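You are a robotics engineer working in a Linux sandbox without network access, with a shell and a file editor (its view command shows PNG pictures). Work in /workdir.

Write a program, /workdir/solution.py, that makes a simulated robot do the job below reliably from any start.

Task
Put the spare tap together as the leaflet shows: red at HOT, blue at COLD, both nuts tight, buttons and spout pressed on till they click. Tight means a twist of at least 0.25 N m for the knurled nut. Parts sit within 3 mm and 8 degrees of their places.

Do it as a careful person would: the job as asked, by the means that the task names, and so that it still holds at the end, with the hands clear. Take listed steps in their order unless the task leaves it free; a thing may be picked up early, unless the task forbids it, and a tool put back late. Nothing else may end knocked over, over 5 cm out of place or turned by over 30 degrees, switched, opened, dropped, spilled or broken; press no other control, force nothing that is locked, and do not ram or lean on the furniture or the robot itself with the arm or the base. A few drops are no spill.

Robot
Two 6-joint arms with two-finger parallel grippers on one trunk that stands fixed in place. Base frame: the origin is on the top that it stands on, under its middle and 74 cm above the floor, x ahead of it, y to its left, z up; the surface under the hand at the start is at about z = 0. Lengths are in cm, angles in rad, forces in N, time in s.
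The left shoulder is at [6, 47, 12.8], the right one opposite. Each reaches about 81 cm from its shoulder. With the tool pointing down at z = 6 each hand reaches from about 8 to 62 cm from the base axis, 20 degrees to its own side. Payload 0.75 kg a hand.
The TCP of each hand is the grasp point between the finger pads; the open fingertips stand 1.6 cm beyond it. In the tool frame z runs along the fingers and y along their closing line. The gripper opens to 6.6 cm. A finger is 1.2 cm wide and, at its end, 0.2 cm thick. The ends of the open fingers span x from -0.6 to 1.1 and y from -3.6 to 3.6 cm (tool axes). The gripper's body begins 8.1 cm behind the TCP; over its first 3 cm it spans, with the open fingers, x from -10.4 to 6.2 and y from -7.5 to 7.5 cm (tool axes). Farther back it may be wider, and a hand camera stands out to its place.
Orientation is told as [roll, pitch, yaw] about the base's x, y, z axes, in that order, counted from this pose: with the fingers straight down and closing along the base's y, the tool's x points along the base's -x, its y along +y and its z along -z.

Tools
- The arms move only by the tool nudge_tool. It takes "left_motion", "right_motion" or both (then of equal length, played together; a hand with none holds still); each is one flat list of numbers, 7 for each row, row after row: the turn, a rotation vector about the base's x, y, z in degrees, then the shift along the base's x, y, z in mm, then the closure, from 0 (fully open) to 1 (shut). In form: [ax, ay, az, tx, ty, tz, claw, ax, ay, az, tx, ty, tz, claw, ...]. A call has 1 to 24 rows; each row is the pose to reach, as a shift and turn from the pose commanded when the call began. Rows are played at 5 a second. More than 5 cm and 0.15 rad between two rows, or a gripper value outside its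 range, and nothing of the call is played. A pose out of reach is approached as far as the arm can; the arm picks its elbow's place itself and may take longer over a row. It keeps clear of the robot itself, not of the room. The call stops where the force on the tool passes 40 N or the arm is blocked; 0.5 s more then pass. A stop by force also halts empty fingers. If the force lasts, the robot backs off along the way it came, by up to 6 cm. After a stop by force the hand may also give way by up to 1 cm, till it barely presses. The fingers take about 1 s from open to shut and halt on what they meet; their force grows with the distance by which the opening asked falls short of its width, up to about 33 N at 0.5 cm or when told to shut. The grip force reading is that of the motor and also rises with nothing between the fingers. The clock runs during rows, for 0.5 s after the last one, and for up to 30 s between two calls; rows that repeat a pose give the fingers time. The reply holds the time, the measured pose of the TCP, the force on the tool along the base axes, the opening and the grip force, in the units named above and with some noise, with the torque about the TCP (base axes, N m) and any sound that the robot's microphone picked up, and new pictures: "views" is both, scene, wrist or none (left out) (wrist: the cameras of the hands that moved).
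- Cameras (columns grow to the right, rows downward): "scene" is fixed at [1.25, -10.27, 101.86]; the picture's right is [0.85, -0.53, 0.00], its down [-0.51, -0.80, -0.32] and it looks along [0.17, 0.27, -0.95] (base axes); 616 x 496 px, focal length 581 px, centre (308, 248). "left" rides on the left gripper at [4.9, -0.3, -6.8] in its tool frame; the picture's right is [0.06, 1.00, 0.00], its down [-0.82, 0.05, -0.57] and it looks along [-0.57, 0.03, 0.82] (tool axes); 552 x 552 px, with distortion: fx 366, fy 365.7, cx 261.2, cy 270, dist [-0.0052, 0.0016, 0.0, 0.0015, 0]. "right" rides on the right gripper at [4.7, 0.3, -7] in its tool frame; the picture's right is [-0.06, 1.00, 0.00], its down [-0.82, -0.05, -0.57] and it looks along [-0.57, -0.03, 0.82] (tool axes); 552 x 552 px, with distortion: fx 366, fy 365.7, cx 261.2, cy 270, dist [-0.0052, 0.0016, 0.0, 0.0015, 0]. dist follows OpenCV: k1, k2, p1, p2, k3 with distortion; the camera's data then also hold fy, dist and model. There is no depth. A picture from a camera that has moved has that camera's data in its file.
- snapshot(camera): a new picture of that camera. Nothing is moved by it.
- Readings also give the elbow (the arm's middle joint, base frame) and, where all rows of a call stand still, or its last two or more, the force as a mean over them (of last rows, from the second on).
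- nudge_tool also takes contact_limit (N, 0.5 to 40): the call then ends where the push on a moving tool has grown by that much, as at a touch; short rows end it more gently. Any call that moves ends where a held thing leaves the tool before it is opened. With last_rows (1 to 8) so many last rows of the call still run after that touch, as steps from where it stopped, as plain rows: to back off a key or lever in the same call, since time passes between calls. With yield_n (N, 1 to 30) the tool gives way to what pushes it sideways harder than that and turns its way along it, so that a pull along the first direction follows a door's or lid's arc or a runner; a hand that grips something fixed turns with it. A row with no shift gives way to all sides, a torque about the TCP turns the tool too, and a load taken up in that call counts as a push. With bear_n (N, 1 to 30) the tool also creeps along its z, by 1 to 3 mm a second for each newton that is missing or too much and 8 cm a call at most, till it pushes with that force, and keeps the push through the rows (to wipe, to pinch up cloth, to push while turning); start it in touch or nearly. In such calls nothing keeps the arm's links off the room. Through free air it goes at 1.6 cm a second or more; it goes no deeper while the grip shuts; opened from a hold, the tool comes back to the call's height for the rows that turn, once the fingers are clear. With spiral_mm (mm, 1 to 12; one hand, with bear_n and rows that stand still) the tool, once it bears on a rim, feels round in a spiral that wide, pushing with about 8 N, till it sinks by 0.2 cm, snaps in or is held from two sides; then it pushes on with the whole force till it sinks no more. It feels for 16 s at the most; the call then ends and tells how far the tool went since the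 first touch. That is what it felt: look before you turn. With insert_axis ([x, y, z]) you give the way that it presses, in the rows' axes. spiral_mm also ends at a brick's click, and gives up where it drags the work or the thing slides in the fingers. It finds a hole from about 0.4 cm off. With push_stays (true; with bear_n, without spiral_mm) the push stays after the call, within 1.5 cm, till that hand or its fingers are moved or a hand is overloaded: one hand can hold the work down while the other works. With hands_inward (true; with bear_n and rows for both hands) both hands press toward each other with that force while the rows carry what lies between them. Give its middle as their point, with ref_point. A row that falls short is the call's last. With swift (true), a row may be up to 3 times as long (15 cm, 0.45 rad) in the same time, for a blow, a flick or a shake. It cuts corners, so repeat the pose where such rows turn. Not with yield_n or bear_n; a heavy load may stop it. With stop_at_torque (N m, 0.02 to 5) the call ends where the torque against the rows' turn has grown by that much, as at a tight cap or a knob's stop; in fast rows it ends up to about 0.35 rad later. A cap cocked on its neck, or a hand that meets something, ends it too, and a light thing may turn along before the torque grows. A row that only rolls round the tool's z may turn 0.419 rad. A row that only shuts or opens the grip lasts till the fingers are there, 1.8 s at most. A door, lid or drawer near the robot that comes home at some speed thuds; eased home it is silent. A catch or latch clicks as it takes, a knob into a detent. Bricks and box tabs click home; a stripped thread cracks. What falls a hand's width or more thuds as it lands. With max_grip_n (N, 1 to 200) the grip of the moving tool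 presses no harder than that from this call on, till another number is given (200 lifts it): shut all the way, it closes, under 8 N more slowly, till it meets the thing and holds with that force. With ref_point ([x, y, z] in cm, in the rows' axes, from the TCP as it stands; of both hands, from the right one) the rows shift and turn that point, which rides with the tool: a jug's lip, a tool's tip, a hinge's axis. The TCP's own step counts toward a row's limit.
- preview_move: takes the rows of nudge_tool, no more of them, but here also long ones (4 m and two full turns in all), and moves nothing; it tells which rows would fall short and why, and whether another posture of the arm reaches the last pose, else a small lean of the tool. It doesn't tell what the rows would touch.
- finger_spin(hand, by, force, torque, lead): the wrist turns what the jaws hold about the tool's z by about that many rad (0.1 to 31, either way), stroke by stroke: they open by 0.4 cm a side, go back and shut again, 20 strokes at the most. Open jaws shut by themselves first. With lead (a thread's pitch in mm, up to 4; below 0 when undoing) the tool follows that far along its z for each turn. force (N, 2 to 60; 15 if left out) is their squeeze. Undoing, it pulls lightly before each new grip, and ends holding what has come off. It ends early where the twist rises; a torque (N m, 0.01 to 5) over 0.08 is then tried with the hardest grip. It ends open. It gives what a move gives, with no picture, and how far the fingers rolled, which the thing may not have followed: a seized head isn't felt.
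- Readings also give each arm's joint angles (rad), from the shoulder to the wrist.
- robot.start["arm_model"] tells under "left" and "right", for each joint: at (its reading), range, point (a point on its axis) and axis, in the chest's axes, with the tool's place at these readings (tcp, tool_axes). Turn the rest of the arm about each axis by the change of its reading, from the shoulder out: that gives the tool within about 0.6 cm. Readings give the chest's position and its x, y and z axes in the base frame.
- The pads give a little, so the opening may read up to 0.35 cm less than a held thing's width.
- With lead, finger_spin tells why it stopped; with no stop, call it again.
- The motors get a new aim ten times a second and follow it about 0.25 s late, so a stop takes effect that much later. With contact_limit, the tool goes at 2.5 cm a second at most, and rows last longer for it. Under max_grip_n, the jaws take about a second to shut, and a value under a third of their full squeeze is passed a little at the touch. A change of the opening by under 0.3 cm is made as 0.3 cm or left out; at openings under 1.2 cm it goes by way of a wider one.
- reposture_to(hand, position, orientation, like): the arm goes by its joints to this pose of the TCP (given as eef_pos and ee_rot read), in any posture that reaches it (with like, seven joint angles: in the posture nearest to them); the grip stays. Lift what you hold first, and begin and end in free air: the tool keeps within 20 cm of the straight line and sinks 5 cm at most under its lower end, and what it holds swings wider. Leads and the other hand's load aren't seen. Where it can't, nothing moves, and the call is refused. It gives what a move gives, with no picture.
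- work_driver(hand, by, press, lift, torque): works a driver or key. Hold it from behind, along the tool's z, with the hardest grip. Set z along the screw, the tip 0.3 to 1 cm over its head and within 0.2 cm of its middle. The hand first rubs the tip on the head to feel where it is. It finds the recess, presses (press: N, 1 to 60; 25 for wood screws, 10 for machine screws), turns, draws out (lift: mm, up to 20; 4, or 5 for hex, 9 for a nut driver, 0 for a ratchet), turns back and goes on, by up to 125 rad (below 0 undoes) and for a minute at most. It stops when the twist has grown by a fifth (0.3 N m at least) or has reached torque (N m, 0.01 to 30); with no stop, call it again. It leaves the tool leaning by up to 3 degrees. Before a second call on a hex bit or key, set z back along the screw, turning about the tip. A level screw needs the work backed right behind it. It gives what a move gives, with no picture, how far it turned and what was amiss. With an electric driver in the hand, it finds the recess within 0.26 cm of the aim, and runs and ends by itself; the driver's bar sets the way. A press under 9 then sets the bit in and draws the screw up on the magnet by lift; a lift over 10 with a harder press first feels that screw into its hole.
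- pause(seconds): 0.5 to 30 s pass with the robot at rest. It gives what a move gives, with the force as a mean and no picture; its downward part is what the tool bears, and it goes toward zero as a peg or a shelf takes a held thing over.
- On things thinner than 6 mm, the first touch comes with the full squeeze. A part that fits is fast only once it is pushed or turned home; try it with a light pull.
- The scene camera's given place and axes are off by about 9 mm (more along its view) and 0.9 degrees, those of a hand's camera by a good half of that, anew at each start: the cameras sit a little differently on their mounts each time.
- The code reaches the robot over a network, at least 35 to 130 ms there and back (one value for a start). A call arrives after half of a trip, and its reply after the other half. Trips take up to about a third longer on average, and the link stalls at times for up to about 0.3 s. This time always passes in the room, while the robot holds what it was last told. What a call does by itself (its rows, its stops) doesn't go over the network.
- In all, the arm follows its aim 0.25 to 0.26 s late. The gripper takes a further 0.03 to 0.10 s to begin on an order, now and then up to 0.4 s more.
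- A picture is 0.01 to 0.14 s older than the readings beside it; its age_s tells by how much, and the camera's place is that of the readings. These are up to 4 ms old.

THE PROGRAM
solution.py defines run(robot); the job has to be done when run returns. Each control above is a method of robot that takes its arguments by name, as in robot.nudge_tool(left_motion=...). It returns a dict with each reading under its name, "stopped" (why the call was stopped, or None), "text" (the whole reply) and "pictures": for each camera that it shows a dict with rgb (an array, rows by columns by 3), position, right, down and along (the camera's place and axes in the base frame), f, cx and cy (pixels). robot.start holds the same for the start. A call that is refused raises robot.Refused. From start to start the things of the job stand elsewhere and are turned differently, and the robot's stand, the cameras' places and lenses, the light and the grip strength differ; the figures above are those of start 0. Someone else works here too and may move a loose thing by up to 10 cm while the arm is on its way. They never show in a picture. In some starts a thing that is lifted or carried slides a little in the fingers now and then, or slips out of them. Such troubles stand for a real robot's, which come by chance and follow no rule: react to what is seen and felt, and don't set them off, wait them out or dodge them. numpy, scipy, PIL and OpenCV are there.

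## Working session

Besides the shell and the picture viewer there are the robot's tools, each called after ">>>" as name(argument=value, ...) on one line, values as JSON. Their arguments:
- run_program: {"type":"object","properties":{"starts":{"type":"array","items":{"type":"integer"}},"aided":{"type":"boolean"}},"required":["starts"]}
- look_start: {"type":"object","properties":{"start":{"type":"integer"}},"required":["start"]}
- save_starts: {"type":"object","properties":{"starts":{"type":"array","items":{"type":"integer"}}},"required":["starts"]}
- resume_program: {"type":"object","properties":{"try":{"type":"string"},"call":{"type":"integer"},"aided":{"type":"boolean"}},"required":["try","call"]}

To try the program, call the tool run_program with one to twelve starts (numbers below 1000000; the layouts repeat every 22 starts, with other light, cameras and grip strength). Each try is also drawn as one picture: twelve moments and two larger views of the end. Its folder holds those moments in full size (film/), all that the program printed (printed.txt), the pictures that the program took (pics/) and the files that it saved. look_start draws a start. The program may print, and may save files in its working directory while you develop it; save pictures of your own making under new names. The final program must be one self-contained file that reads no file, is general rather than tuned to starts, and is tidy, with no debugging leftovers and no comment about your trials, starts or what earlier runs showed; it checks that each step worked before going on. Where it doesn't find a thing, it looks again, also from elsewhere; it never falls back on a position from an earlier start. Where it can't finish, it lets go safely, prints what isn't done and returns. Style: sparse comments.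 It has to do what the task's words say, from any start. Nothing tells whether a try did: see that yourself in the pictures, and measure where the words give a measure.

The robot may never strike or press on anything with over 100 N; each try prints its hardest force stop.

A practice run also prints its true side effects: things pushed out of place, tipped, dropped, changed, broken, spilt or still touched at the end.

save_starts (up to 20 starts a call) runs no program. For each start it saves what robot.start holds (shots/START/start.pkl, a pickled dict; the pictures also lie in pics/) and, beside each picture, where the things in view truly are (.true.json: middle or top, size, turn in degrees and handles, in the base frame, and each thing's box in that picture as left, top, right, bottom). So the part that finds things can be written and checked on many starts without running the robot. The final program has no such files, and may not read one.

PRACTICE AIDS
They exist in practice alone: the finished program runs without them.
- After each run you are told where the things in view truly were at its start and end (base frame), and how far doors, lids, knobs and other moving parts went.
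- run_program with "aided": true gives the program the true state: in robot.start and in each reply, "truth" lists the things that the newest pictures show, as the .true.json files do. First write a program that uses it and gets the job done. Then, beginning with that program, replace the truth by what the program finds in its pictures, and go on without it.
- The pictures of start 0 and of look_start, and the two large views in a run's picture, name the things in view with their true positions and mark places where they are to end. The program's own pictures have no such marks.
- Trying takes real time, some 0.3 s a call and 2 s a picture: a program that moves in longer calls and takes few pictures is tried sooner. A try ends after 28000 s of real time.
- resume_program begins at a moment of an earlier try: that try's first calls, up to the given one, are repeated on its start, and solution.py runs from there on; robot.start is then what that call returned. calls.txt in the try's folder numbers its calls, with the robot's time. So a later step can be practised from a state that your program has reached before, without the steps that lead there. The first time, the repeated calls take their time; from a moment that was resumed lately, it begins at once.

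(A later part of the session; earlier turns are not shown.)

```bash
cd /workdir; ls dev dev/src; wc -l dev/src/*.py; ls runs | tail -20
```

```text
dev:
CK
DROPS
N
an.py
ba.py
build.py
ck.py
cl.py
data1.py
deckobs.pkl
dl.py
dl.sh
ed.py
exp2.py
explib.py
final_029.py
fit_spout.py
fit_stands.py
hc.py
hc2.py
hcal.py
hooks.py
hq.pkl
hq.py
hq2.py
hq3.py
hq4.py
hset.pkl
hset.py
hv.py
hv2.py
jl.py
kin.py
layouts.json
lg.sh
lib.py
mk.sh
mock.py
models_dev.py
mont.py
raw.sh
score.py
self.pkl
spout.pkl
src
src_017
src_019
src_020
src_021
src_022
src_027
st2.py
st3.py
stat.py
t1.py
t10.py
t11.py
t12.py
t13.py
t14.py
t2.py
t20.py
t21.py
t22.py
t23.py
t24.py
t25.py
t26.py
t27.py
t28.py
t29.py
t3.py
t30.py
t31.py
t32.py
t33.py
t34.py
t4.py
t5.py
t6.py
t7.py
t8.py
t9.py
up.pkl
x_chaos.py
x_drop.py
x_flip.py
x_nut.py
x_self.py
x_survey.py

dev/src:
a_geom.py
b_models.py
c_view.py
d_kin.py
e_arm.py
f_world.py
g_motion.py
h_plan.py
i_job.py
   207 dev/src/a_geom.py
   151 dev/src/b_models.py
   290 dev/src/c_view.py
    61 dev/src/d_kin.py
   328 dev/src/e_arm.py
   398 dev/src/f_world.py
   225 dev/src/g_motion.py
   198 dev/src/h_plan.py
   463 dev/src/i_job.py
  2321 total
028_start90
028_start92
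028_start93
028_start98
028_start99
029_start105
029_start106
029_start107
030_start10
030_start8
031_start0
031_start4
031_start5
031_start9
032_start13
032_start15
032_start17
032_start18
032_start24
032_start44
```

```bash
cd /workdir; cat dev/src/i_job.py
```

```text
# ---------------------------------------------------------------- handling

class Handler(Mover):
    """Takes parts up and puts them down."""

    def __init__(self, robot):
        super().__init__(robot)
        self.shunned = []

    def loose(self, *kinds):
        return [t for t in self.world.things if t.kind in kinds and t.parent is None]

    @staticmethod
    def slip(held, scale=1.0):
        """How a part may sit differently between the fingers than it is thought to."""
        A = adjoint(inv(held) @ pose(PINCH))
        return A @ spread([0.08 * scale, 0.03 * scale ** 0.5, 0.08 * scale], [0.7 * scale ** 0.5, 2.0 * scale, 0.7 * scale ** 0.5]) @ A.T

    def mistrust(self, kind):
        """From now on, parts of this kind are not taken to stand upright till they have been examined."""
        if kind not in self.world.fallen:
            self.world.fallen.append(kind)
            for thing in self.loose(kind):
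                thing.fresh = True

    def locate(self, kind):
        """The loose parts of a kind, after searching for them and for anything that has been dropped."""
        world = self.world
        for _ in range(3):
            for fallen in world.fallen:
                self.find_fallen(fallen)
            if kind not in world.fallen and not self.search(lambda: self.loose(kind)):
                self.mistrust(kind)
            parts = [t for t in self.loose(kind) if not (t.fresh and kind in world.fallen)]
            if parts:
                return parts
        raise Trouble("the " + kind.name + " was not found")

    def still_there(self, thing, arm, O):
        """Look at a part that is about to be taken. Returns it, as it may have been found anew."""
        view = self.look(arm)
        for found in self.loose(thing.kind):
            unchecked = found is thing and found.kind is SPOUT and found.visible < 0.6 and found.bare < 0.2
            if (found.seen_in is view or unchecked) and norm(found.middle() - apply(O, thing.model.centre)) < 0.7:
                poses = thing.kind.variants(found.pose())
                moved = [np.abs(apply(V, thing.model.corners) - apply(O, thing.model.corners)).max() for V in poses]
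                if min(moved) < 0.9:
                    if np.argmin(moved):
                        found.attach(None, poses[np.argmin(moved)], found.play())
                    return found
        if thing in self.world.things and thing.seen_in is not view:
            self.shunned.append((arm, O @ arm.grip.T))
            self.world.lose(thing)
        raise Trouble("the " + thing.kind.name + " is not where it was")

    def pick(self, thing, arm, grip):
        O, arm.grip = thing.pose(), grip
        arm.claw = 1 - max(grip.opening, 4.5) / FULL_GAP
        above = [arm.eased(backed(O @ grip.T, d)) for d in (9, 7.5, 6, 4.5)]
        self.travel(arm, next((T for T in above if arm.slack(T) > 0), above[-1]))
        thing = self.still_there(thing, arm, O)
        arm.claw = 1 - grip.opening / FULL_GAP
        near = apply(inv(grip.T), thing.model.corners)
        top = near[norm(near[:, :2], axis=1) < 4, 2].min()
        arm.glide(arm.eased(backed(thing.pose() @ grip.T, np.clip(2.2 - top, 2.0, 4.5))))
        thing = self.still_there(thing, arm, O)
        T = thing.pose() @ grip.T
        if Planner(self, thing).strain(arm, T, grip) == np.inf:
            raise Trouble("there is no room to take the " + thing.kind.name)
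        arm.settle(arm.eased(backed(T, np.clip(2.0 - top, 1.8, 4.3))), side=0.1, height=0.4, degrees=1.2, tries=5)
        arm.glide(backed(T, 0.35), 1.0)
        miss = arm.settle(T, side=0.06, height=0.08, degrees=1.0, tries=6)
        note("pick", thing.kind.name, arm.hand, untwist(inv(T) @ arm.pose()) * [10, 10, 10, 57, 57, 57], arm.force)  #D
        if miss > 0.3:
            self.shunned.append((arm, T))
            raise Trouble("the fingers did not get round the " + thing.kind.name)
        seen = inv(arm.pose()) @ thing.pose()
        arm.set_gap(0, rows=7)
        note("gap", arm.gap, arm.reply[arm.hand + "_finger_force"])  #D
        if abs(arm.gap - grip.width + 0.1) > 0.4:
            self.shunned.append((arm, T))
            raise Trouble("the " + thing.kind.name + " was not gripped")
        held = inv(grip.T)
        held[[0, 2], 3] = seen[[0, 2], 3]
        thing.attach(arm, arm.pose() @ held, self.slip(held))
        arm.held, arm.held_well = thing, True
        self.lift(arm)
        if thing.kind is SPOUT:
            arm.held_well = self.look_holding(arm) and norm(apply(thing.local @ grip.T, PINCH) - PINCH) < 0.45

    def lift(self, arm):
        """Raise a part off the table, first drawing it out from under whatever hangs over it."""
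        T, obstacles = arm.pose(), self.world.obstacles()
        cloud = apply(T, self.cloud(arm))
        wanted = min(clearance(cloud, obstacles), 0.5) - 0.15
        steps = [far * rot(EZ * rad(yaw))[:, 0] for far in (0, 1, 2, 3, 4.5) for yaw in range(0, 360 if far else 1, 30)]
        for step in steps:
            way = [*np.linspace(0, step, 4), *np.linspace(step, step + 4.5 * EZ, 7)]
            if arm.slack(shifted(T, step)) > -0.02 and all(clearance(cloud + d, obstacles) > wanted for d in way):
                if step.any():
                    note("drawn out", step)  #D
                    arm.glide(shifted(T, 1.15 * step + 0.2 * EZ), 0.7)
                break
        if arm.toil(arm.q) > arm.STRENGTH:
            return arm.follow([arm.curled(0.15, 0)])
        arm.glide(arm.eased(shifted(arm.pose(), 2.5 * EZ)), 1.0)
        up = arm.eased(shifted(arm.pose(), 2 * EZ))
        arm.glide(up if arm.slack(up) > 0 else backed(arm.pose(), 2))

    def check_hold(self, arm):
        thing = arm.held
        if thing and arm.gap < 0.25:
            arm.held = None
            self.world.unseen = norm((self.world.cells - thing.middle())[:, :2], axis=1) < 20
            self.world.lose(thing)
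            self.mistrust(thing.kind)
            raise Trouble("the " + thing.kind.name + " slipped out")

    def refind_held(self, arm, view, before):
        """Try the places to which a part may have swung about the fingertips or slid down between them."""
        thing, others, down = arm.held, self.world.bodies(arm, [arm.held]), -arm.pose()[2, :3]

        def tried(local, scale, reaches):
            found = fit(view, thing.model, inv(arm.mount) @ local, self.slip(local, scale), others, reaches, detail=16)
            move = arm.mount @ found.T @ inv(before)
            slide = apply(move, PINCH) - PINCH
            unlikely = (angle(move, np.eye(4)) / 170) ** 2 + min(0.5 * norm(slide - max(slide @ down, 0) * down), 0.25)
            return found.quality * found.amount * (1 - unlikely), found

        plain, unmoved = max((tried(local, 0.7, (5, 3)) for local in (before, thing.local)), key=lambda f: f[0])
        slides = [drop * down + aside * EX for aside in (0, -0.6, 0.6) for drop in (0, 0.7, 1.4)] + [-0.6 * down]
        starts = [pose(PINCH + slide) @ turn(EY, swing) @ pose(-PINCH) @ before @ turn(EZ, yaw)
                  for swing in range(-90, 91, 15) for slide in (slides if abs(swing) < 35 else slides[:3])
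                  for yaw in ((0, 90) if thing.kind in CARTRIDGES else (0,))]
        merit, found = max((tried(local, 5, (24, 12, 6, 4)) for local in starts), key=lambda f: f[0])
        note("refind", "best %.0f q %.2f plain %.0f q %.2f" % (merit, found.quality, plain, unmoved.quality))  #D
        found, doubt = (found, 2.0) if merit > 1.12 * plain + 5 else (unmoved, 0.5)
        thing.seen_in = None
        if found.quality > (0.4 if found is unmoved else 0.55) and found.amount > 8:
            thing.attach(arm, arm.camera() @ found.T, self.slip(arm.mount @ found.T, doubt))
            self.world.absorb(thing, arm, found)
            thing.seen_in, thing.quality = view, found.quality

    def look_holding(self, arm):
        """Update where the held part sits between the fingers. False if it cannot be made out."""
        self.check_hold(arm)
        thing, before = arm.held, arm.held.local
        self.world.kalman.loosen(thing.slot, self.slip(before, 0.45))
        view = self.look(arm, False)
        self.check_hold(arm)
        if thing.seen_in is not view or thing.quality < 0.77:
            self.refind_held(arm, view, before)
        note("held", thing.seen_in is view, untwist(pose(-PINCH) @ thing.local @ arm.grip.T @ pose(PINCH)) * [10, 10, 10, 57, 57, 57], arm.gap, "q %.2f" % thing.quality)  #D
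        return thing.seen_in is view

    def tool_for(self, arm, O):
        return O @ inv(arm.held.local)

    def check_room(self, arm, O, rise=1.5):
        planner = Planner(self, arm.held)
        if planner.strain(arm, self.tool_for(arm, O), planner.as_held(arm), rise, 0.1) == np.inf:
            raise Trouble("the " + arm.held.kind.name + " has moved in the fingers")

    def release(self, arm, parent, O, cov):
        thing, arm.held = arm.held, None
        arm.relax()
        thing.attach(parent, O, cov)
        arm.set_gap(arm.grip.opening)

    def withdraw(self, arm, by=4.5):
        arm.glide(arm.eased(backed(arm.pose(), 1.5)), 1.0)
        for T in (arm.eased(backed(arm.pose(), d)) for d in (by, by - 1.5, by - 3)):
            if arm.slack(T) > 0:
                return arm.glide(T)

    def set_down(self, arm, O):
        thing = arm.held
        above = [arm.eased(shifted(self.tool_for(arm, O), h * EZ)) for h in (4, 3, 2, 1.5)]
        self.travel(arm, next((T for T in above if arm.slack(T) > 0), above[-1]))
        seen = self.look_holding(arm)
        self.check_room(arm, O)
        if seen:
            arm.glide(shifted(self.tool_for(arm, O), 0.6 * EZ))
            arm.settle(shifted(self.tool_for(arm, O), 0.4 * EZ), side=0.3, degrees=1.0, tries=3)
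        O = shifted(O, (thing.pose() - O)[:3, 3] * [1, 1, 0])
        arm.lower(self.tool_for(arm, O), 3, 0.3, 0.25)
        self.check_hold(arm)
        self.release(arm, None, O, spread([0.2, 0.2, 0.02], [0.3, 0.3, 3], O) + thing.play() * (thing.kind is SPOUT))
        if thing.askew or thing.kind is not SPOUT and tilt(O) > 5:
            thing.fresh = thing.askew = True
            self.mistrust(thing.kind)
        self.withdraw(arm)
        self.look(arm)

    def recover(self):
        """Get the hands into free air after something went wrong."""
        for arm in self.arms:
            with suppress(Trouble):
                self.check_hold(arm)
            if arm not in self.parked:
                with suppress(Trouble):
                    if arm.held is None and arm.claw > 0.9 and arm.gap > 0.3:
                        arm.set_gap(arm.gap + 1.0)
                    T, cloud, obstacles = arm.pose(), self.cloud(arm), self.world.obstacles()
                    ways = [shifted(T, d * EZ) if arm.held else backed(T, d) for d in np.arange(0, 12, 1.5)]
                    ways = ways[:1] + [W for W in map(arm.eased, ways[1:]) if arm.slack(W) > min(arm.slack(T), 0) - 0.02]
                    best = np.argmax([round(3 * min(self.room(arm, arm.solve(W), cloud, obstacles), 2.3)) for W in ways])
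                    if best and arm.toil(arm.q) < arm.STRENGTH:
                        arm.glide(ways[best], 1.0)

    def persist(self, attempts, action, *arguments):
        """Try something till it works. Raises the last trouble if it never does."""
        for left in reversed(range(attempts)):
            try:
                return action(*arguments)
            except Trouble as trouble:
                note("TROUBLE", trouble)  #D
                self.recover()
                if not left:
                    raise

    def stand_clear(self, arm):
        if arm.held:
            self.set_down(arm, Planner(self, arm.held).carry(arm, None)[0])
        self.park(arm)


# --------------------------------------------------------------------- job

NUT_HOME, TIGHT = 5.0, 0.25
NUDGES = [(0, 0), (0, 0), (0.08, 0), (-0.08, 0), (0, 0.08), (0, -0.08)]


class Job(Handler):
    def __init__(self, robot):
        super().__init__(robot)
        self.placed = {}

    def home_of(self, kind, side):
        across = 90 if kind in CARTRIDGES else 0
        return self.deck.pose() @ standing(0, side * SEAT_SPACING, across, LEVEL[kind])

    def looming(self, goal):
        """Loose parts that stand higher than the deck close to a place on it."""
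        def distance_to(thing):
            points = apply(thing.pose(), thing.model.skin) - goal[:3, 3] * [1, 1, 0]
            return norm(points[points[:, 2] > DECK_TOP + 2.5, :2], axis=1).min(initial=np.inf)
        return [t for t in self.loose(*LEVEL) if distance_to(t) < 7]

    def next_move(self, thing, goal):
        """The part to move next, this one or one that is in its way, and the plan for it."""
        beside = [t for t in self.loose(*LEVEL) if norm(t.middle() - thing.middle()) < t.model.radius + thing.model.radius + 3]
        beside.sort(key=lambda t: norm(t.middle() - thing.middle()))
        for part in [t for t in self.looming(goal) if t is not thing] + [thing] + beside[1:]:
            plan = Planner(self, part, self.shunned).plan(goal if part is thing else self.home_of(part.kind, 0), part is not thing)
            if plan:
                return part, plan
        thing.fresh |= thing.askew
        self.look_at(thing.middle(), yaw=self.random.uniform(-180, 180))
        raise Trouble("no grip was found for the " + thing.kind.name)

    def bring(self, kind, side):
        """Get a part into a hand that can put it in its place. Returns the arm and the part's pose at home."""
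        for _ in range(9):
            goal = self.home_of(kind, side)
            arm = next((a for a in self.arms if a.held), None)
            if arm:
                end, last = Planner(self, arm.held).carry(arm, goal if arm.held.kind is kind and arm.held_well else None)
            else:
                thing = min(self.locate(kind), key=lambda t: norm(t.middle() - goal[:3, 3]))
                thing, (arm, grip, end, last) = self.next_move(thing, goal)
                self.pick(thing, arm, grip)
                if not arm.held_well:
                    continue
            if last:
                return arm, inv(self.deck.pose()) @ end
            self.set_down(arm, end)
        raise Trouble("the " + kind.name + " could not be brought into reach")

    def insert(self, arm, home, side):
        thing = arm.held
        kind, rise = thing.kind, ENTRY[thing.kind] - LEVEL[thing.kind]

        def tool(height, nudge=(0, 0)):
            return self.tool_for(arm, self.deck.pose() @ home @ pose((*nudge, height)))

        def miss():
            return inv(self.deck.pose() @ home) @ thing.pose()

        def watch():
            arm.held_well = self.look_holding(arm)
            if not arm.held_well:
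                raise Trouble("the " + kind.name + " cannot be made out between the fingers")
            self.check_room(arm, self.deck.pose() @ home, rise)

        aside = unit(tool(0)[:3, 0] * [1, 1, 0])
        options = [shifted(tool(rise + h), aside * d) for h, d in ((3, 4), (2, 3), (3, 0), (2, 0))]
        cloud, obstacles = self.cloud(arm), self.world.obstacles()
        self.travel(arm, next((T for T in options if arm.slack(T) > 0 and self.room(arm, arm.solve(T), cloud, obstacles) > 1.5),
                              tool(rise + 1.2)))
        watch()
        arm.glide(tool(rise + 1.2))
        above, clicks = rise, arm.clicks
        for nudge in NUDGES:
            arm.glide(tool(above + 0.5, nudge), 1.0)
            watch()
            arm.settle(tool(above + 0.3, nudge), thing.local[:3, 3], side=0.035, height=0.15, degrees=0.6, tries=9)
            note("entry", kind.name, untwist(miss()) * [10, 10, 10, 57, 57, 57])  #D
            arm.lower(tool(0, nudge), 7 if kind is NUT else 10, 2.0)
            note("lowered", kind.name, untwist(miss()) * [10, 10, 10, 57, 57, 57], arm.force)  #D
            seen = self.look_holding(arm)
            beside, height = norm(miss()[:2, 3]), miss()[2, 3]
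            if kind in SEATED and arm.clicks > clicks:
                height = 0.0
                break
            if seen and -0.45 < height < SEATED.get(kind, 0.27) and beside < 0.4 and tilt(miss()) < 7:
                break
            above = np.clip(height + 0.2, 0.5, rise) if seen and beside < 0.4 and tilt(miss()) < 7 else rise
            arm.glide(shifted(arm.pose(), max(above + 0.3 - height, 0.3) * EZ), 1.0)
        else:
            arm.held_well = False
            raise Trouble("the " + kind.name + " does not go on")
        thing.clicked = arm.clicks > clicks
        self.placed[kind, side] = thing
        self.release(arm, self.deck, self.deck.pose() @ home @ pose(height * EZ * (kind in SEATED)), spread([0.05, 0.05, 0.05], 1.0))
        self.withdraw(arm, 7)
        self.look(arm)
        note("placed", kind.name, thing.seen_in is self.last_view, untwist(inv(home) @ thing.local) * [10, 10, 10, 57, 57, 57])  #D

    def stance(self, thing, point, tip, leans, gap, cost):
        """The best arm and tool pose that bring a tip of the tool to a point from above."""
        planner, grip, options = Planner(self, thing), Grip((0, 0, 0), gap, 0, 0, 0, 0), []
        for arm, lean in itertools.product(self.arms, leans):
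            axis = unit(np.cross(point - arm.chain.shoulder, EZ))
            for yaw in range(0, 360, 10):
                T = pose(point) @ turn(axis, lean) @ turn(EZ, yaw) @ pose(R=DOWN) @ pose(-np.array(tip))
                options.append((cost(arm, T) + 0.6 * lean + (arm in self.parked), arm, T))
        least, best = np.inf, None
        for price, arm, T in sorted(options, key=lambda o: o[0]):
            if price < least and price + planner.strain(arm, T, grip) < least:
                least, best = price + planner.strain(arm, T, grip), (arm, T)
        if best is None:
            raise Trouble("the " + thing.kind.name + " is out of reach")
        return best

    def wring(self, arm):
        """Turn on in small steps till the twist is well over what makes a nut tight. Returns the twist borne."""
        twists = [0.0]
        while len(twists) < (20 if max(twists) > 0.14 else 6) and arm.aim[5] < arm.chain.high[5] - 0.04:
            arm.play([arm.aim + 0.025 * SPIN] * 2)
            twists.append(arm.twist)
            if min(twists[-2:]) > 1.6 * TIGHT:
                break
        note("twists", twists, arm.gap)  #D
        return max(map(min, zip(twists, twists[1:])), default=0.0)

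    def stroke(self, arm):
        """Turn the gripped nut as far as the wrist goes. Returns the most twist that it bore, if it met a stop."""
        arm.relax(sinking=True)
        while arm.q[5] < arm.chain.high[5] - 0.3:
            stopped = arm.spin(min(arm.chain.high[5] - 0.15 - arm.q[5], 2.8), 0.17)
            note("turned", "%.2f" % arm.q[5], arm.twist, (inv(self.deck.pose()) @ arm.pose())[:3, 3], arm.force, arm.gap)  #D
            borne = self.wring(arm) if stopped else 0.0
            if borne > 0.17:
                return borne
        return 0.0

    def tighten(self, nut, side):
        point, tip = apply(self.deck.pose(), (0, side * SEAT_SPACING, 5.95)), np.array([0.05, 0, PINCH[2]])
        arm, T = self.stance(nut, point, tip, (0, 1.5, 3, 4.5, 6, 8), 5.4,
                             lambda a, T: 3 * abs(a.solve(T)[5] + 2.75) + 30 * max(0.5 - a.bend(a.solve(T)), 0))
        T = inv(self.deck.pose()) @ T
        arm.claw = 1 - 5.4 / FULL_GAP
        self.travel(arm, backed(self.deck.pose() @ T, 5.5))
        self.look(arm, False)
        arm.glide(backed(self.deck.pose() @ T, 0.4))
        firm = 0
        for count in range(9):
            goal = shifted(self.deck.pose() @ T, -0.1 * min(count, 3) * EZ)
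            arm.settle(goal, tip, side=0.06, height=0.1, degrees=1.5, tries=9)
            arm.set_gap(0, rows=7)
            note("nut grip", arm.gap, (inv(self.deck.pose()) @ arm.pose())[:3, 3])  #D
            if abs(arm.gap - 3.9) > 0.3:
                raise Trouble("the nut was not gripped")
            twist = self.stroke(arm)
            if twist:
                arm.play([arm.aim - 0.02 * SPIN])
            arm.set_gap(5.4)
            firm += (twist > 1.15 * TIGHT) + (twist > 1.4 * TIGHT)
            if firm > 1:
                break
            arm.follow([arm.solve(shifted(goal, 0.5 * EZ))])
        else:
            raise Trouble("the nut does not get tight")
        nut.attach(self.deck, self.deck.pose() @ standing(0, side * SEAT_SPACING, 0, NUT_HOME), spread(0.03, 0.3))
        self.withdraw(arm, 7)

    def press(self, thing):
        """Push a part home with the closed fingertips."""
        top, tip = thing.model.pieces[thing.kind is SPOUT][5][:, 2].max(), np.array([0.35, 0, 1.6])
        arm, T = self.stance(thing, apply(thing.pose(), top * EZ), tip, (0, 6, 12, 20, 30, 40), 0, lambda a, T: 0)
        T, clicks = inv(self.deck.pose()) @ T, arm.clicks
        arm.claw = 0.4
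        self.travel(arm, shifted(self.deck.pose() @ T, 2.5 * EZ))
        self.look(arm, False)
        arm.set_gap(0, rows=6)
        arm.glide(shifted(self.deck.pose() @ T, 0.7 * EZ))
        arm.settle(shifted(self.deck.pose() @ T, 0.5 * EZ), tip, side=0.1, height=0.2, degrees=2, tries=3)
        left = arm.lower(self.deck.pose() @ T, 30, 5.0, 0.3)
        note("pressed", thing.kind.name, "left %.2f" % left, arm.force, arm.clicks - clicks)  #D
        thing.clicked = arm.clicks > clicks
        arm.relax()
        arm.glide(shifted(arm.pose(), 2.5 * EZ), 1.0)
        if not thing.clicked:
            raise Trouble("the " + thing.kind.name + " did not click")

    def fit_part(self, kind, side):
        if (kind, side) not in self.placed:
            self.insert(*self.bring(kind, side), side)
        thing = self.placed[kind, side]
        if kind is NUT:
            self.tighten(thing, side)
        elif kind in (*BUTTONS, SPOUT) and not thing.clicked:
            self.press(thing)
        thing.fixed = True

    def survey(self):
        self.find_deck()
        self.search(lambda: all(len(self.world.find(kind)) >= kind.count for kind in ON_TABLE))
        for thing in self.world.things:
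            thing.fresh = False


HOT, COLD, MIDDLE = 1, -1, 0
STEPS = [(RED_CARTRIDGE, HOT), (BLUE_CARTRIDGE, COLD), (NUT, HOT), (NUT, COLD), (COVER, HOT), (COVER, COLD),
         (HANDLE, HOT), (HANDLE, COLD), (RED_BUTTON, HOT), (BLUE_BUTTON, COLD), (FLANGE, MIDDLE), (SPOUT, MIDDLE)]


def run(robot):
    robot = Recorder(robot)  #D
    job, todo = Job(robot), list(STEPS)
    resumed, first = restore(robot)  #D
    if resumed: job, todo = resumed, todo[first:]; job.survey = lambda: job.__dict__.pop("survey"); job.__dict__.setdefault("hot_on_left", 1)  #D
    try:
        job.persist(3, job.survey)
        while todo:
            checkpoint(job, 12 - len(todo))  #D
            if 12 - len(todo) >= int(open("/workdir/dev/N").read()): break  #D
            kind, end = todo[0]
            job.persist(8, job.fit_part, kind, end if job.hot_on_left >= 0 else -end)
            todo.pop(0)
    except Trouble as trouble:
        note("GAVE UP", trouble)  #D
        where = {HOT: " at HOT", COLD: " at COLD", MIDDLE: ""}
        print(f"Stopped because {trouble}. Not done:", ", ".join(kind.name + where[end] for kind, end in todo))
    for arm in sorted(job.arms, key=lambda a: a in job.parked):
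        try:
            job.persist(3, job.stand_clear, arm)
        except Trouble as trouble:
            print(f"The {arm.hand} hand is not clear: {trouble}.")
    note("cpu", _time.process_time())  #D
```

```bash
cd /workdir; cat dev/src/h_plan.py dev/src/g_motion.py
```

```text
# ---------------------------------------------------------------- planning

# Height of each part's foot when it is home, and when it first meets what is already on the deck.
LEVEL = {RED_CARTRIDGE: 4.5, BLUE_CARTRIDGE: 4.5, NUT: 5.5, COVER: 4.0, HANDLE: 7.73,
         RED_BUTTON: 10.0, BLUE_BUTTON: 10.0, FLANGE: 4.0, SPOUT: 5.3}
ENTRY = {RED_CARTRIDGE: 6.25, BLUE_CARTRIDGE: 6.25, NUT: 10.75, COVER: 10.75, HANDLE: 10.75,
         RED_BUTTON: 10.75, BLUE_BUTTON: 10.75, FLANGE: 7.7, SPOUT: 7.7}
SEATED = {RED_BUTTON: 0.5, BLUE_BUTTON: 0.5, SPOUT: 1.2}  # how high a push fit may stand before it is pressed


class Grip:
    """A pose of the tool in a part's frame. The fingers close along the part's y, turned by the yaw."""

    def __init__(self, point, width, yaw, lean, cost, spare=1.5):
        self.T = pose(point) @ turn(EZ, yaw) @ pose(R=DOWN) @ turn(EY, lean) @ pose(-PINCH)
        self.width, self.lean, self.cost = width, lean, cost
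        self.opening = min(width + spare, FULL_GAP)


LEANS = (0, -8, 8, -16, 16, -26, 26)
WEAK = 10  # the cost of a grip that only serves to move a part over the table


def spout_grips():
    """From above across its sides; from a side under the neck; and, too weak to fit it with, from a side by the cap."""
    grips = [Grip((-0.8, 0, 7.0), 4.04, yaw, lean, 0.04 * abs(lean)) for yaw in (0, 180) for lean in (*LEANS, -38, 38, -50, 50)]
    heights = {-90: 4.6, -77: 4.5, -64: 4.3, -55: 4.0, -45: 3.7, 38: 3.8, 45: 4.1, 60: 4.5, 75: 4.6, 90: 4.6}
    for side, lean in itertools.product((1, -1), heights):
        near = side * np.sign(lean) * min(2.2 * np.cos(rad(lean)), 1.1)
        grips.append(Grip((0, near, heights[lean]), 4.04, 90 * side, lean, 1.5 * (4.6 - heights[lean])))
        if abs(lean) <= 60:
            grips.append(Grip((0, near, 9.4), 4.38, 90 * side, lean, WEAK, 0.8))
    return [grip for grip in grips if SPOUT.model.clearance(apply(grip.T, PALM)).min() > 1.0]


def grips_of(kind):
    if kind is SPOUT:
        return spout_grips()
    height, width = {NUT: (0.8, 3.9), COVER: (1.9, 5.2), HANDLE: (1.3, 4.4), FLANGE: (0.72, 5.4),
                     RED_BUTTON: (0.78, 2.0), BLUE_BUTTON: (0.78, 2.0)}.get(kind, (4.0, 0.76))
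    return [Grip((0, 0, height), width, yaw, lean, (lean / 14) ** 2 + (lean != 0))
            for yaw in range(0, 360, 90 if kind.symmetry else 30) for lean in LEANS]


def level_yaw(kind, O):
    """The yaw of a grip that closes level on a part that lies at O."""
    return 0 if kind.symmetry == 90 else np.degrees(np.arctan2(O[2, 1], O[2, 0]))


def righting_grips(kind, O):
    """Grips from all round a part that lies at O, to turn it over by a quarter at a time."""
    usual, top = GRIPS[kind][0], kind.model.corners[:, 2].max()
    height, width = (2.55, 1.3) if kind in CARTRIDGES else (apply(usual.T, PINCH)[2], usual.width)
    ways = list(itertools.product(range(0, 360, 90), (38, 46, 54, 62, 90, 128, 136, 144, 180)))
    if kind.symmetry != 90:
        ways += [(yaw, lean) for yaw in range(0, 360, 18) if yaw % 90 for lean in (90, 180)]
    return [Grip((0, 0, max(height, 0.8) if lean < 100 else min(height, top - 0.8)), width, level_yaw(kind, O) + yaw,
                 side * lean, WEAK, 1.2)
            for yaw, lean in ways for side in (1, -1) if lean < 100 or kind not in CARTRIDGES]


GRIPS = {kind: grips_of(kind) for kind in LEVEL}


class Planner:
    """Chooses the arm and the grip for a part, and stops on the table where no one grip serves at both ends."""

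    def __init__(self, mover, thing, shunned=()):
        self.arms, self.thing, self.kind = mover.arms, thing, thing.kind
        self.obstacles, self.shunned = mover.world.obstacles([thing]), shunned
        self.known, self.clouds = {}, {}
        self.righting = thing.askew and thing.kind is not SPOUT

    def strain(self, arm, T, grip, rise=0.0, leeway=0.0):
        """What it costs to have the tool at T and to get there; infinite where it cannot be done."""
        if T[2, 2] > -0.2:
            return np.inf
        key = (arm, grip.opening, rise, *np.round(T[:3].ravel(), 2) + 0.0)
            self.known[key] = self._strain(arm, T, grip, rise, leeway)

    def _strain(self, arm, T, grip, rise, leeway):
        slack = arm.slack(T)
        if slack >= -0.35 * leeway:
            way = [T, shifted(T, EZ * rise)] if rise else [T, arm.eased(backed(T, 2)), arm.eased(backed(T, 4.5))]
            slack = min(slack, arm.slack(way[-1]))
        if slack < -0.35 * leeway:
            return np.inf
        if grip.opening not in self.clouds:
            self.clouds[grip.opening] = hand_points(grip.opening)[:-len(PALM)]
        room = np.inf
        for W in way:
            fingers, palm = apply(W, self.clouds[grip.opening]), apply(W, PALM)
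            room = min(room, clearance(fingers, self.obstacles), clearance(palm, self.obstacles) - 0.7, palm[:, 2].min() - 0.7)
            if room < 0.12 - 3 * leeway or fingers[:, 2].min() < 0.1 - 3 * leeway:
                return np.inf
        shunned = sum(a is arm and distance(T, S) < 1.5 and angle(T, S) < 12 for a, S in self.shunned)
        q = arm.solve(T)
        effort = arm.effort(q, inv(grip.T)) if self.kind is SPOUT else 0.0
        return (3 * np.exp(-slack / 0.12) + 5 * np.exp(-room / 0.3) + 0.1 * abs(q[5]) + 6 * shunned
                + 4 * np.exp((effort - 0.96) / 0.025))

    def put(self, goal, arm, grip):
        """The cost of putting the part in its place with this grip, and its pose there."""
        if grip.cost >= WEAK:
            return np.inf, goal
        rise = ENTRY[self.kind] - LEVEL[self.kind] + 1.2
        return min(((self.strain(arm, G @ grip.T, grip, rise), G) for G in self.kind.variants(goal)), key=lambda o: o[0])

    def spots(self, count=7):
        """Free places on the table, those in reach of both arms first."""
        size = self.kind.model.radius if self.kind is SPOUT else self.kind.size
        grid = np.array([(x, y, 0.8) for x in np.arange(9, 48, 1.5) for y in np.arange(-36, 37, 1.5)])
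        room = np.min([model.clearance(apply(into, grid), 14) for model, into, _ in self.obstacles], 0) - size
        reach = np.max([norm((grid - arm.chain.shoulder)[:, :2], axis=1) for arm in self.arms], 0)
        merit = np.where(room > 1.5, np.minimum(room, 4.5) - 0.4 * np.maximum(reach - 51, 0), -np.inf)
        chosen = []
        while len(chosen) < count and merit.max() > -np.inf:
            chosen.append(grid[merit.argmax()] * [1, 1, 0])
            merit[norm(grid - chosen[-1], axis=1) < size + 2] = -np.inf
        return chosen

    def stops(self, spot):
        """The poses in which the part may be left at a spot."""
        ways, step = ([*SIDES, TIPPED], 20) if self.kind is SPOUT else ([np.eye(4)], 15)
        if self.righting:
            rolls = np.arange(0, 360, 90) - level_yaw(self.kind, self.thing.pose())
            ways, step = ways + [turn(EY, 90) @ turn(EZ, roll) for roll in rolls], 30
        return [pose(spot) @ turn(EZ, yaw) @ rest for rest in map(self.kind.resting, ways) for yaw in range(0, 360, step)]

    def leave(self, S, arm, grip, leans):
        """The cost of leaving the part to drop into the pose S from one of these leans, and the pose in which it is let go."""
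        for lean in leans:
            W = pose(S[:3, 3] * [1, 1, 0]) @ self.kind.resting(pose(R=S[:3, :3]) @ turn(grip.T[:3, 1], lean)) if lean else S
            cost = self.strain(arm, W @ grip.T, grip) + 0.15 * abs(lean)
            if cost < np.inf:
                return cost, W
        return np.inf, S

    def plan(self, goal, aside=False):
        """The next move as (arm, grip, the part's pose at its end, whether that is the goal), or None."""
        grips = GRIPS[self.kind] + (righting_grips(self.kind, self.thing.pose()) if self.righting else [])
        holds = list(itertools.product(self.arms, grips))

        def left_at(S, arm, grip):
            turning = self.righting and grip.cost >= WEAK and (S @ grip.T)[2, 2] < -0.3 and abs((S @ grip.T)[2, 1]) < 0.2
            return self.leave(S, arm, grip, (0, 11, -11) if turning else (0,))

        def strains(O):
            return np.array([self.strain(arm, O @ grip.T, grip) for arm, grip in holds])

        price = np.array([grip.cost for _, grip in holds])
        picks = price + strains(self.thing.pose())
        puts, ends = map(np.array, zip(*(self.put(goal, arm, grip) for arm, grip in holds)))
        k = (picks + puts).argmin()
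        least, best = (np.inf, None) if aside else (picks[k] + puts[k], (*holds[k], ends[k], True))
        stops, anyhow = [], 12 if aside else np.inf
        taking = leaving = np.zeros((0, len(holds)))
        for rank, spot in enumerate(self.spots()):
            if picks.min() + 5 + 0.3 * rank + min((price + puts).min(), anyhow) >= least:
                break
            new = self.stops(spot)
            stops += new
            taking = np.vstack([taking, [strains(S) + 0.15 * rank for S in new]])
            leaving = np.vstack([leaving, [[left_at(S, *hold)[0] + 0.15 * rank for hold in holds] for S in new]])
            left = puts
            for _ in range(3 + self.righting):  # so many stops in a row are looked ahead
                via = leaving + 5 + np.minimum((taking + price + left).min(1, keepdims=True), anyhow)
                left = np.minimum(puts, via.min(0))
            row, k = np.unravel_index((picks + via).argmin(), via.shape)
            if picks[k] + via[row, k] < least:
                least, best = picks[k] + via[row, k], (*holds[k], left_at(stops[row], *holds[k])[1], False)
            if self.righting and least < np.inf and rank:
                break
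        note("plan", self.kind.name, self.thing.middle(), np.isfinite(picks).sum(), np.isfinite(puts).sum(), "cost %.1f" % least, best and (best[0].hand, best[1].lean, best[2][:3, 3], round(tilt(best[2])), best[3], self.kind is SPOUT and [round(best[0].effort(best[0].solve(O @ best[1].T), inv(best[1].T)), 2) for O in (self.thing.pose(), best[2])]))  #D
        return best if least < np.inf else None

    def as_held(self, arm):
        grip = copy.copy(arm.grip)
        grip.T = inv(self.thing.local)
        return grip

    def carry(self, arm, goal):
        """Where to take a part that is already held, as (its pose there, whether that is the goal)."""
        grip = self.as_held(arm)
        cost, end = (np.inf, None) if goal is None else self.put(goal, arm, grip)
        if cost < np.inf:
            return end, True
        stops = [(rank, S) for rank, spot in enumerate(self.spots()) for S in self.stops(spot)]
        for lean in (0, 15, -15, 30, -30, 45, -45, 70, -70):  # a part that has swung far is left to drop flat
            options = [(rank, *self.leave(S, arm, grip, [lean])) for rank, S in stops]
            _, cost, end = min(options, key=lambda o: o[0] + o[1], default=(0, np.inf, None))
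            if cost < np.inf:
                return end, False
        raise Trouble("there is no place to put the " + self.kind.name)


# ------------------------------------------------------------------ motion

def gaze(point, away, yaw, pitch):
    """Tool pose from which the hand's camera sees a point clear of the fingers."""
    R = rot(EZ * rad(yaw)) @ rot(-EY * rad(pitch)) @ DOWN
    return pose(point - R @ (np.array([4.8, 0, -6.9]) + away * np.array([-0.25, 0, 0.97])), R)


def backed(T, by):
    return T @ pose((0, 0, -by))


class Mover:
    """Moves the arms among the things, one at a time, and looks around."""

    def __init__(self, robot):
        kalman = Filter()
        self.robot, self.world = robot, World(kalman)
        self.arms = [Arm(robot, hand, kalman) for hand in ("left", "right")]
        self.parked = set()
        self.random = np.random.default_rng(0)
        self.deck = self.last_view = None
        self.hot_on_left = 0.0

    def cloud(self, arm):
        points = hand_points(arm.gap)
        return points if arm.held is None else np.vstack([points, apply(arm.held.local, arm.held.model.skin)])

    def room(self, arm, q, cloud, obstacles):
        T, joints, _ = arm.chain.frames(q)
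        forearm = np.linspace(joints[2], joints[3], 6)[3:] - 4 * EZ
        points = np.vstack([apply(arm.pose(q), cloud), forearm])
        return min(points[:, 2].min(), clearance(points, obstacles), arm.own_room(T))

    def stations(self, arm, ends):
        """Joint angles that a route may pass through: above its ends, and anywhere high over the table."""
        chain, poses = arm.chain, []
        for T in ends:
            inward = unit((chain.shoulder - T[:3, 3]) * [1, 1, 0])
            poses += [shifted(T, rise * EZ + back * inward) for rise in (3, 6, 10, 15, 22) for back in (0, 8)]
        for _ in range(30):
            T = blend(*ends, self.random.uniform())
            poses.append(shifted(T, self.random.uniform((-10, -15, 0), (25, 15, 25))))
        curls = [arm.curled(0.15, curl) for curl in (0, 0.15, 0.3, 0.45) if arm.toil(arm.q) > 0.9]
        return [arm.home] + curls + [arm.solve(T) for T in poses if arm.slack(T) > 0]

    def route(self, arm, goal):
        """Joint waypoints of the shortest way found to a goal that keeps clear of everything."""
        cloud, obstacles = self.cloud(arm), self.world.obstacles()
        ends = [(arm.pose(q), self.room(arm, q, cloud, obstacles)) for q in (arm.q, goal)]
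        nodes = np.array([arm.q, goal, *self.stations(arm, [T for T, _ in ends])])

        def clear(a, b, leeway):
            strength = arm.STRENGTH + 0.06 * (leeway + (b[1] > a[1] - 0.01))
            for q in self.random.permutation(arm.steps(a, b, 1.8)):
                wanted = min([2.2] + [room - 0.25 + 0.3 * distance(arm.pose(q), T) for T, room in ends])
                if self.room(arm, q, cloud, obstacles) < wanted - leeway or arm.toil(q) > strength:
                    return False
            return True

        for leeway in (0, 0.9):
            length, checked = norm((nodes[:, None] - nodes) * [45, 45, 30, 10, 12, 8], axis=2) + 4, set()
            for _ in range(400):
                total, onward = dijkstra(length, indices=1, return_predecessors=True)
                if total[0] == np.inf:
                    break
                path = [0]
                while path[-1] != 1:
                    path.append(onward[path[-1]])
                for a, b in set(zip(path, path[1:])) - checked:
                    if not clear(nodes[a], nodes[b], leeway):
                        length[a, b] = length[b, a] = 0
                        break
                    checked.add((a, b))
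                else:
                    note(arm.hand, "route", path, "leeway", leeway, _, ends[1][0][:3, 3], level=1 if leeway else 2)  #D
                    return list(nodes[path[1:]])
        raise Trouble("no clear way was found")

    def go(self, arm, goal):
        if not arm.synced and self.room(arm, arm.q, self.cloud(arm), self.world.obstacles()) > 2.0:
            arm.sync()
        arm.follow(self.route(arm, goal), 3.0 if arm.held else 4.2)
        if not arm.synced and self.room(arm, arm.q, self.cloud(arm), self.world.obstacles()) > 2.0:
            arm.sync()

    def park(self, arm):
        if arm not in self.parked:
            self.go(arm, arm.home)
            self.parked.add(arm)

    def travel(self, arm, T):
        self.park(self.other(arm))
        self.parked.discard(arm)
        self.go(arm, arm.solve(T))

    def other(self, arm):
        return self.arms[arm is self.arms[0]]

    def look(self, arm, discover=True):
        self.last_view = self.world.look(arm, discover)
        return self.last_view

    def can_stand(self, arm, T, obstacles):
        return arm.slack(T) > 0.03 and self.room(arm, arm.solve(T), OPEN_HAND, obstacles) > 2.5

    def look_at(self, point, away=24, arm=None, yaw=None, pitch=0, discover=True):
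        """Take a picture of a place, from as near to the wished side as can be reached."""
        point, obstacles, options = np.asarray(point, float), self.world.obstacles(), []
        for a in [arm] if arm else self.arms:
            reach = (point - a.chain.shoulder)[:2]
            wished = np.degrees(np.arctan2(reach[1], reach[0])) if yaw is None else yaw
            for dy, dp, dd in itertools.product(range(-150, 181, 30), (0, 12, -12, 24, 36), (0, 7)):
                cost = norm(reach) + 10 * (a in self.parked) + 0.15 * abs(dy) + 0.6 * abs(dp) + dd
                options.append((cost, a, (point, away + dd, wished + dy, pitch + dp)))
        for _, a, where in sorted(options, key=lambda o: o[0]):
            T = gaze(*where)
            eye = apply(T, (4.8, 0, -6.9))
            sight = np.linspace(eye, point + 3 * unit(eye - point), 20)
            if self.can_stand(a, T, obstacles) and clearance(sight, [o for o in obstacles if o[0].radius > 12]) > 0.8:
                if a.held is None and a.claw > 0:
                    a.set_gap(FULL_GAP)
                self.travel(a, T)
                return self.look(a, discover)
        return None

    def read_labels(self, arm, view):
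        """Gather evidence on which end of the deck bears the red HOT label and which the blue COLD one."""
        T = inv(arm.camera()) @ self.deck.pose()
        for side in (1, -1) if inv(T)[0, 3] < -8 else ():
            uv = view.project(apply(T, block((-4.5, -1.5, 2.7), (-4.5, 1.5, 3.6), 0.3) + side * SEAT_SPACING * EY))
            clear = view.inside(uv) & (view.sample(view.blocked, uv) < 0.01)
            self.hot_on_left += side * np.mean(clear * view.sample(view.looks[RED] - view.looks[BLUE], uv))

    def find_deck(self):
        """Find the deck and the leaflet, and let each arm learn its errors from a few sights of the deck."""
        world = self.world
        for arm in self.arms:
            side = arm.chain.side
            for x, y, yaw in [(35, 3, 0), (38, 8, -25), (32, -5, -50), (42, 0, -10), (27, 5, -20)]:
                if self.deck is None:
                    view = self.look_at((x, y * side, 4), 40, arm, yaw * side, 10, False)
                    if view:
                        world.discover_fixture(view, arm, DECK, range(26, 48, 6), range(-12, 13, 6))
                        self.deck = next(iter(world.find(DECK)), None)
            if self.deck is None:
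                continue
            for y, yaw, pitch in [(0, -10, 25), (12, -20, 25), (-8, -35, 30), (18, 0, 25)]:
                if not world.find(LEAFLET):
                    x = self.deck.pose()[0, 3]
                    view = self.look_at((x + 12, y * side, 0), 46, arm, yaw * side, pitch, False)
                    if view:
                        world.discover_fixture(view, arm, LEAFLET, x + np.arange(18, 34, 5), range(-24, 29, 7))
            for y, away, yaw, pitch in [(2, 34, 0, 10), (5, 27, -90, 0), (7, 25, 40, -5), (0, 25, -45, 20)]:
                view = self.look_at(apply(self.deck.pose(), (0, y * side, DECK_TOP)), away, arm, yaw * side, pitch, False)
                if view:
                    self.read_labels(arm, view)
        note("labels %.2f" % self.hot_on_left)  #D
        if self.deck is None:
            raise Trouble("the deck was not found")

    def sweep_poses(self):
        poses, obstacles = [], self.world.obstacles()
        for arm in self.arms:
            for x, y, yaw, pitch in itertools.product(range(4, 64, 11), (-4, 10, 25, 40), (0, -90, 90, 180), (-10, 12)):
                T = gaze(np.array([x, y * arm.chain.side, 0.0]) + self.random.uniform(-3, 3, 3), 36, yaw, pitch)
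                if self.can_stand(arm, T, obstacles):
                    poses.append((arm, T, self.world.in_sight(self.last_view, T @ arm.mount)))
        return poses

    def search(self, found, pictures=30):
        """Look over the table until found() holds: first where something is unclear, then where nothing was seen."""
        world, poses, visited = self.world, None, []
        for _ in range(pictures):
            if found():
                return True
            doubts = [p for p in world.doubts if sum(norm((p - v)[:2]) < 4 for v in visited) < 1 + (not world.unseen.any())]
            known = [t.middle() for t in world.things if t.kind in ON_TABLE and t.nearest < 30]
            world.doubts = doubts = [p for p in doubts if all(norm((p - k)[:2]) > 2.5 for k in known)]
            with suppress(Trouble):
                if doubts and (len(visited) < 2 or world.unseen.mean() < 0.3):
                    visited.append(doubts[-1])
                    self.look_at(doubts[-1] * [1, 1, 0], 30, yaw=self.random.uniform(-180, 180) if len(visited) > 4 else None)
                    continue
                poses = poses or self.sweep_poses()
                arm, T, sight = max(poses, key=lambda p: (p[2] & world.unseen).sum() * (0.6 if p[0] in self.parked else 1))
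                if not (sight & world.unseen).any():
                    world.unseen[:], poses = True, None
                    continue
                world.unseen &= ~sight
                self.travel(arm, T)
                self.look(arm)
        return found()

    def examine(self, kind, spot):
        """Look at a place from three sides, to see whether a part of this kind lies there and how."""
        patches = []
        for yaw in self.random.uniform(-60, 60) + np.array([-120, 0, 120]):
            with suppress(Trouble):
                if self.look_at(spot, 12 + 2 * kind.model.radius, yaw=yaw, pitch=10, discover=False):
                    near = [p for p in self.world.patches if p.could_be(kind) and norm((p.spot - spot)[:2]) < kind.size + 2]
                    patches += near[:1]
                    spot = crossing(patches, [patch.centre for patch in patches]) if patches else spot
        if len(patches) > 1:
            self.world.recognise(kind, patches)

    def find_fallen(self, kind):
        """Account for all parts of a kind of which one has been dropped and may lie anywhere, any way up."""
        world, examined = self.world, []

        def complete():
            return sum(not thing.fresh for thing in world.find(kind)) >= kind.count

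        def found():
            leads = [t.middle() for t in world.find(kind) if t.fresh] + [p.spot for p in world.patches if p.could_be(kind)]
            for spot in leads:
                if not complete() and sum(norm((spot - p)[:2]) < 3 for p in examined) < 2:
                    examined.append(spot)
                    self.examine(kind, spot)
            return complete()

        if not self.search(found):
            raise Trouble("the " + kind.name + " was not found")
```

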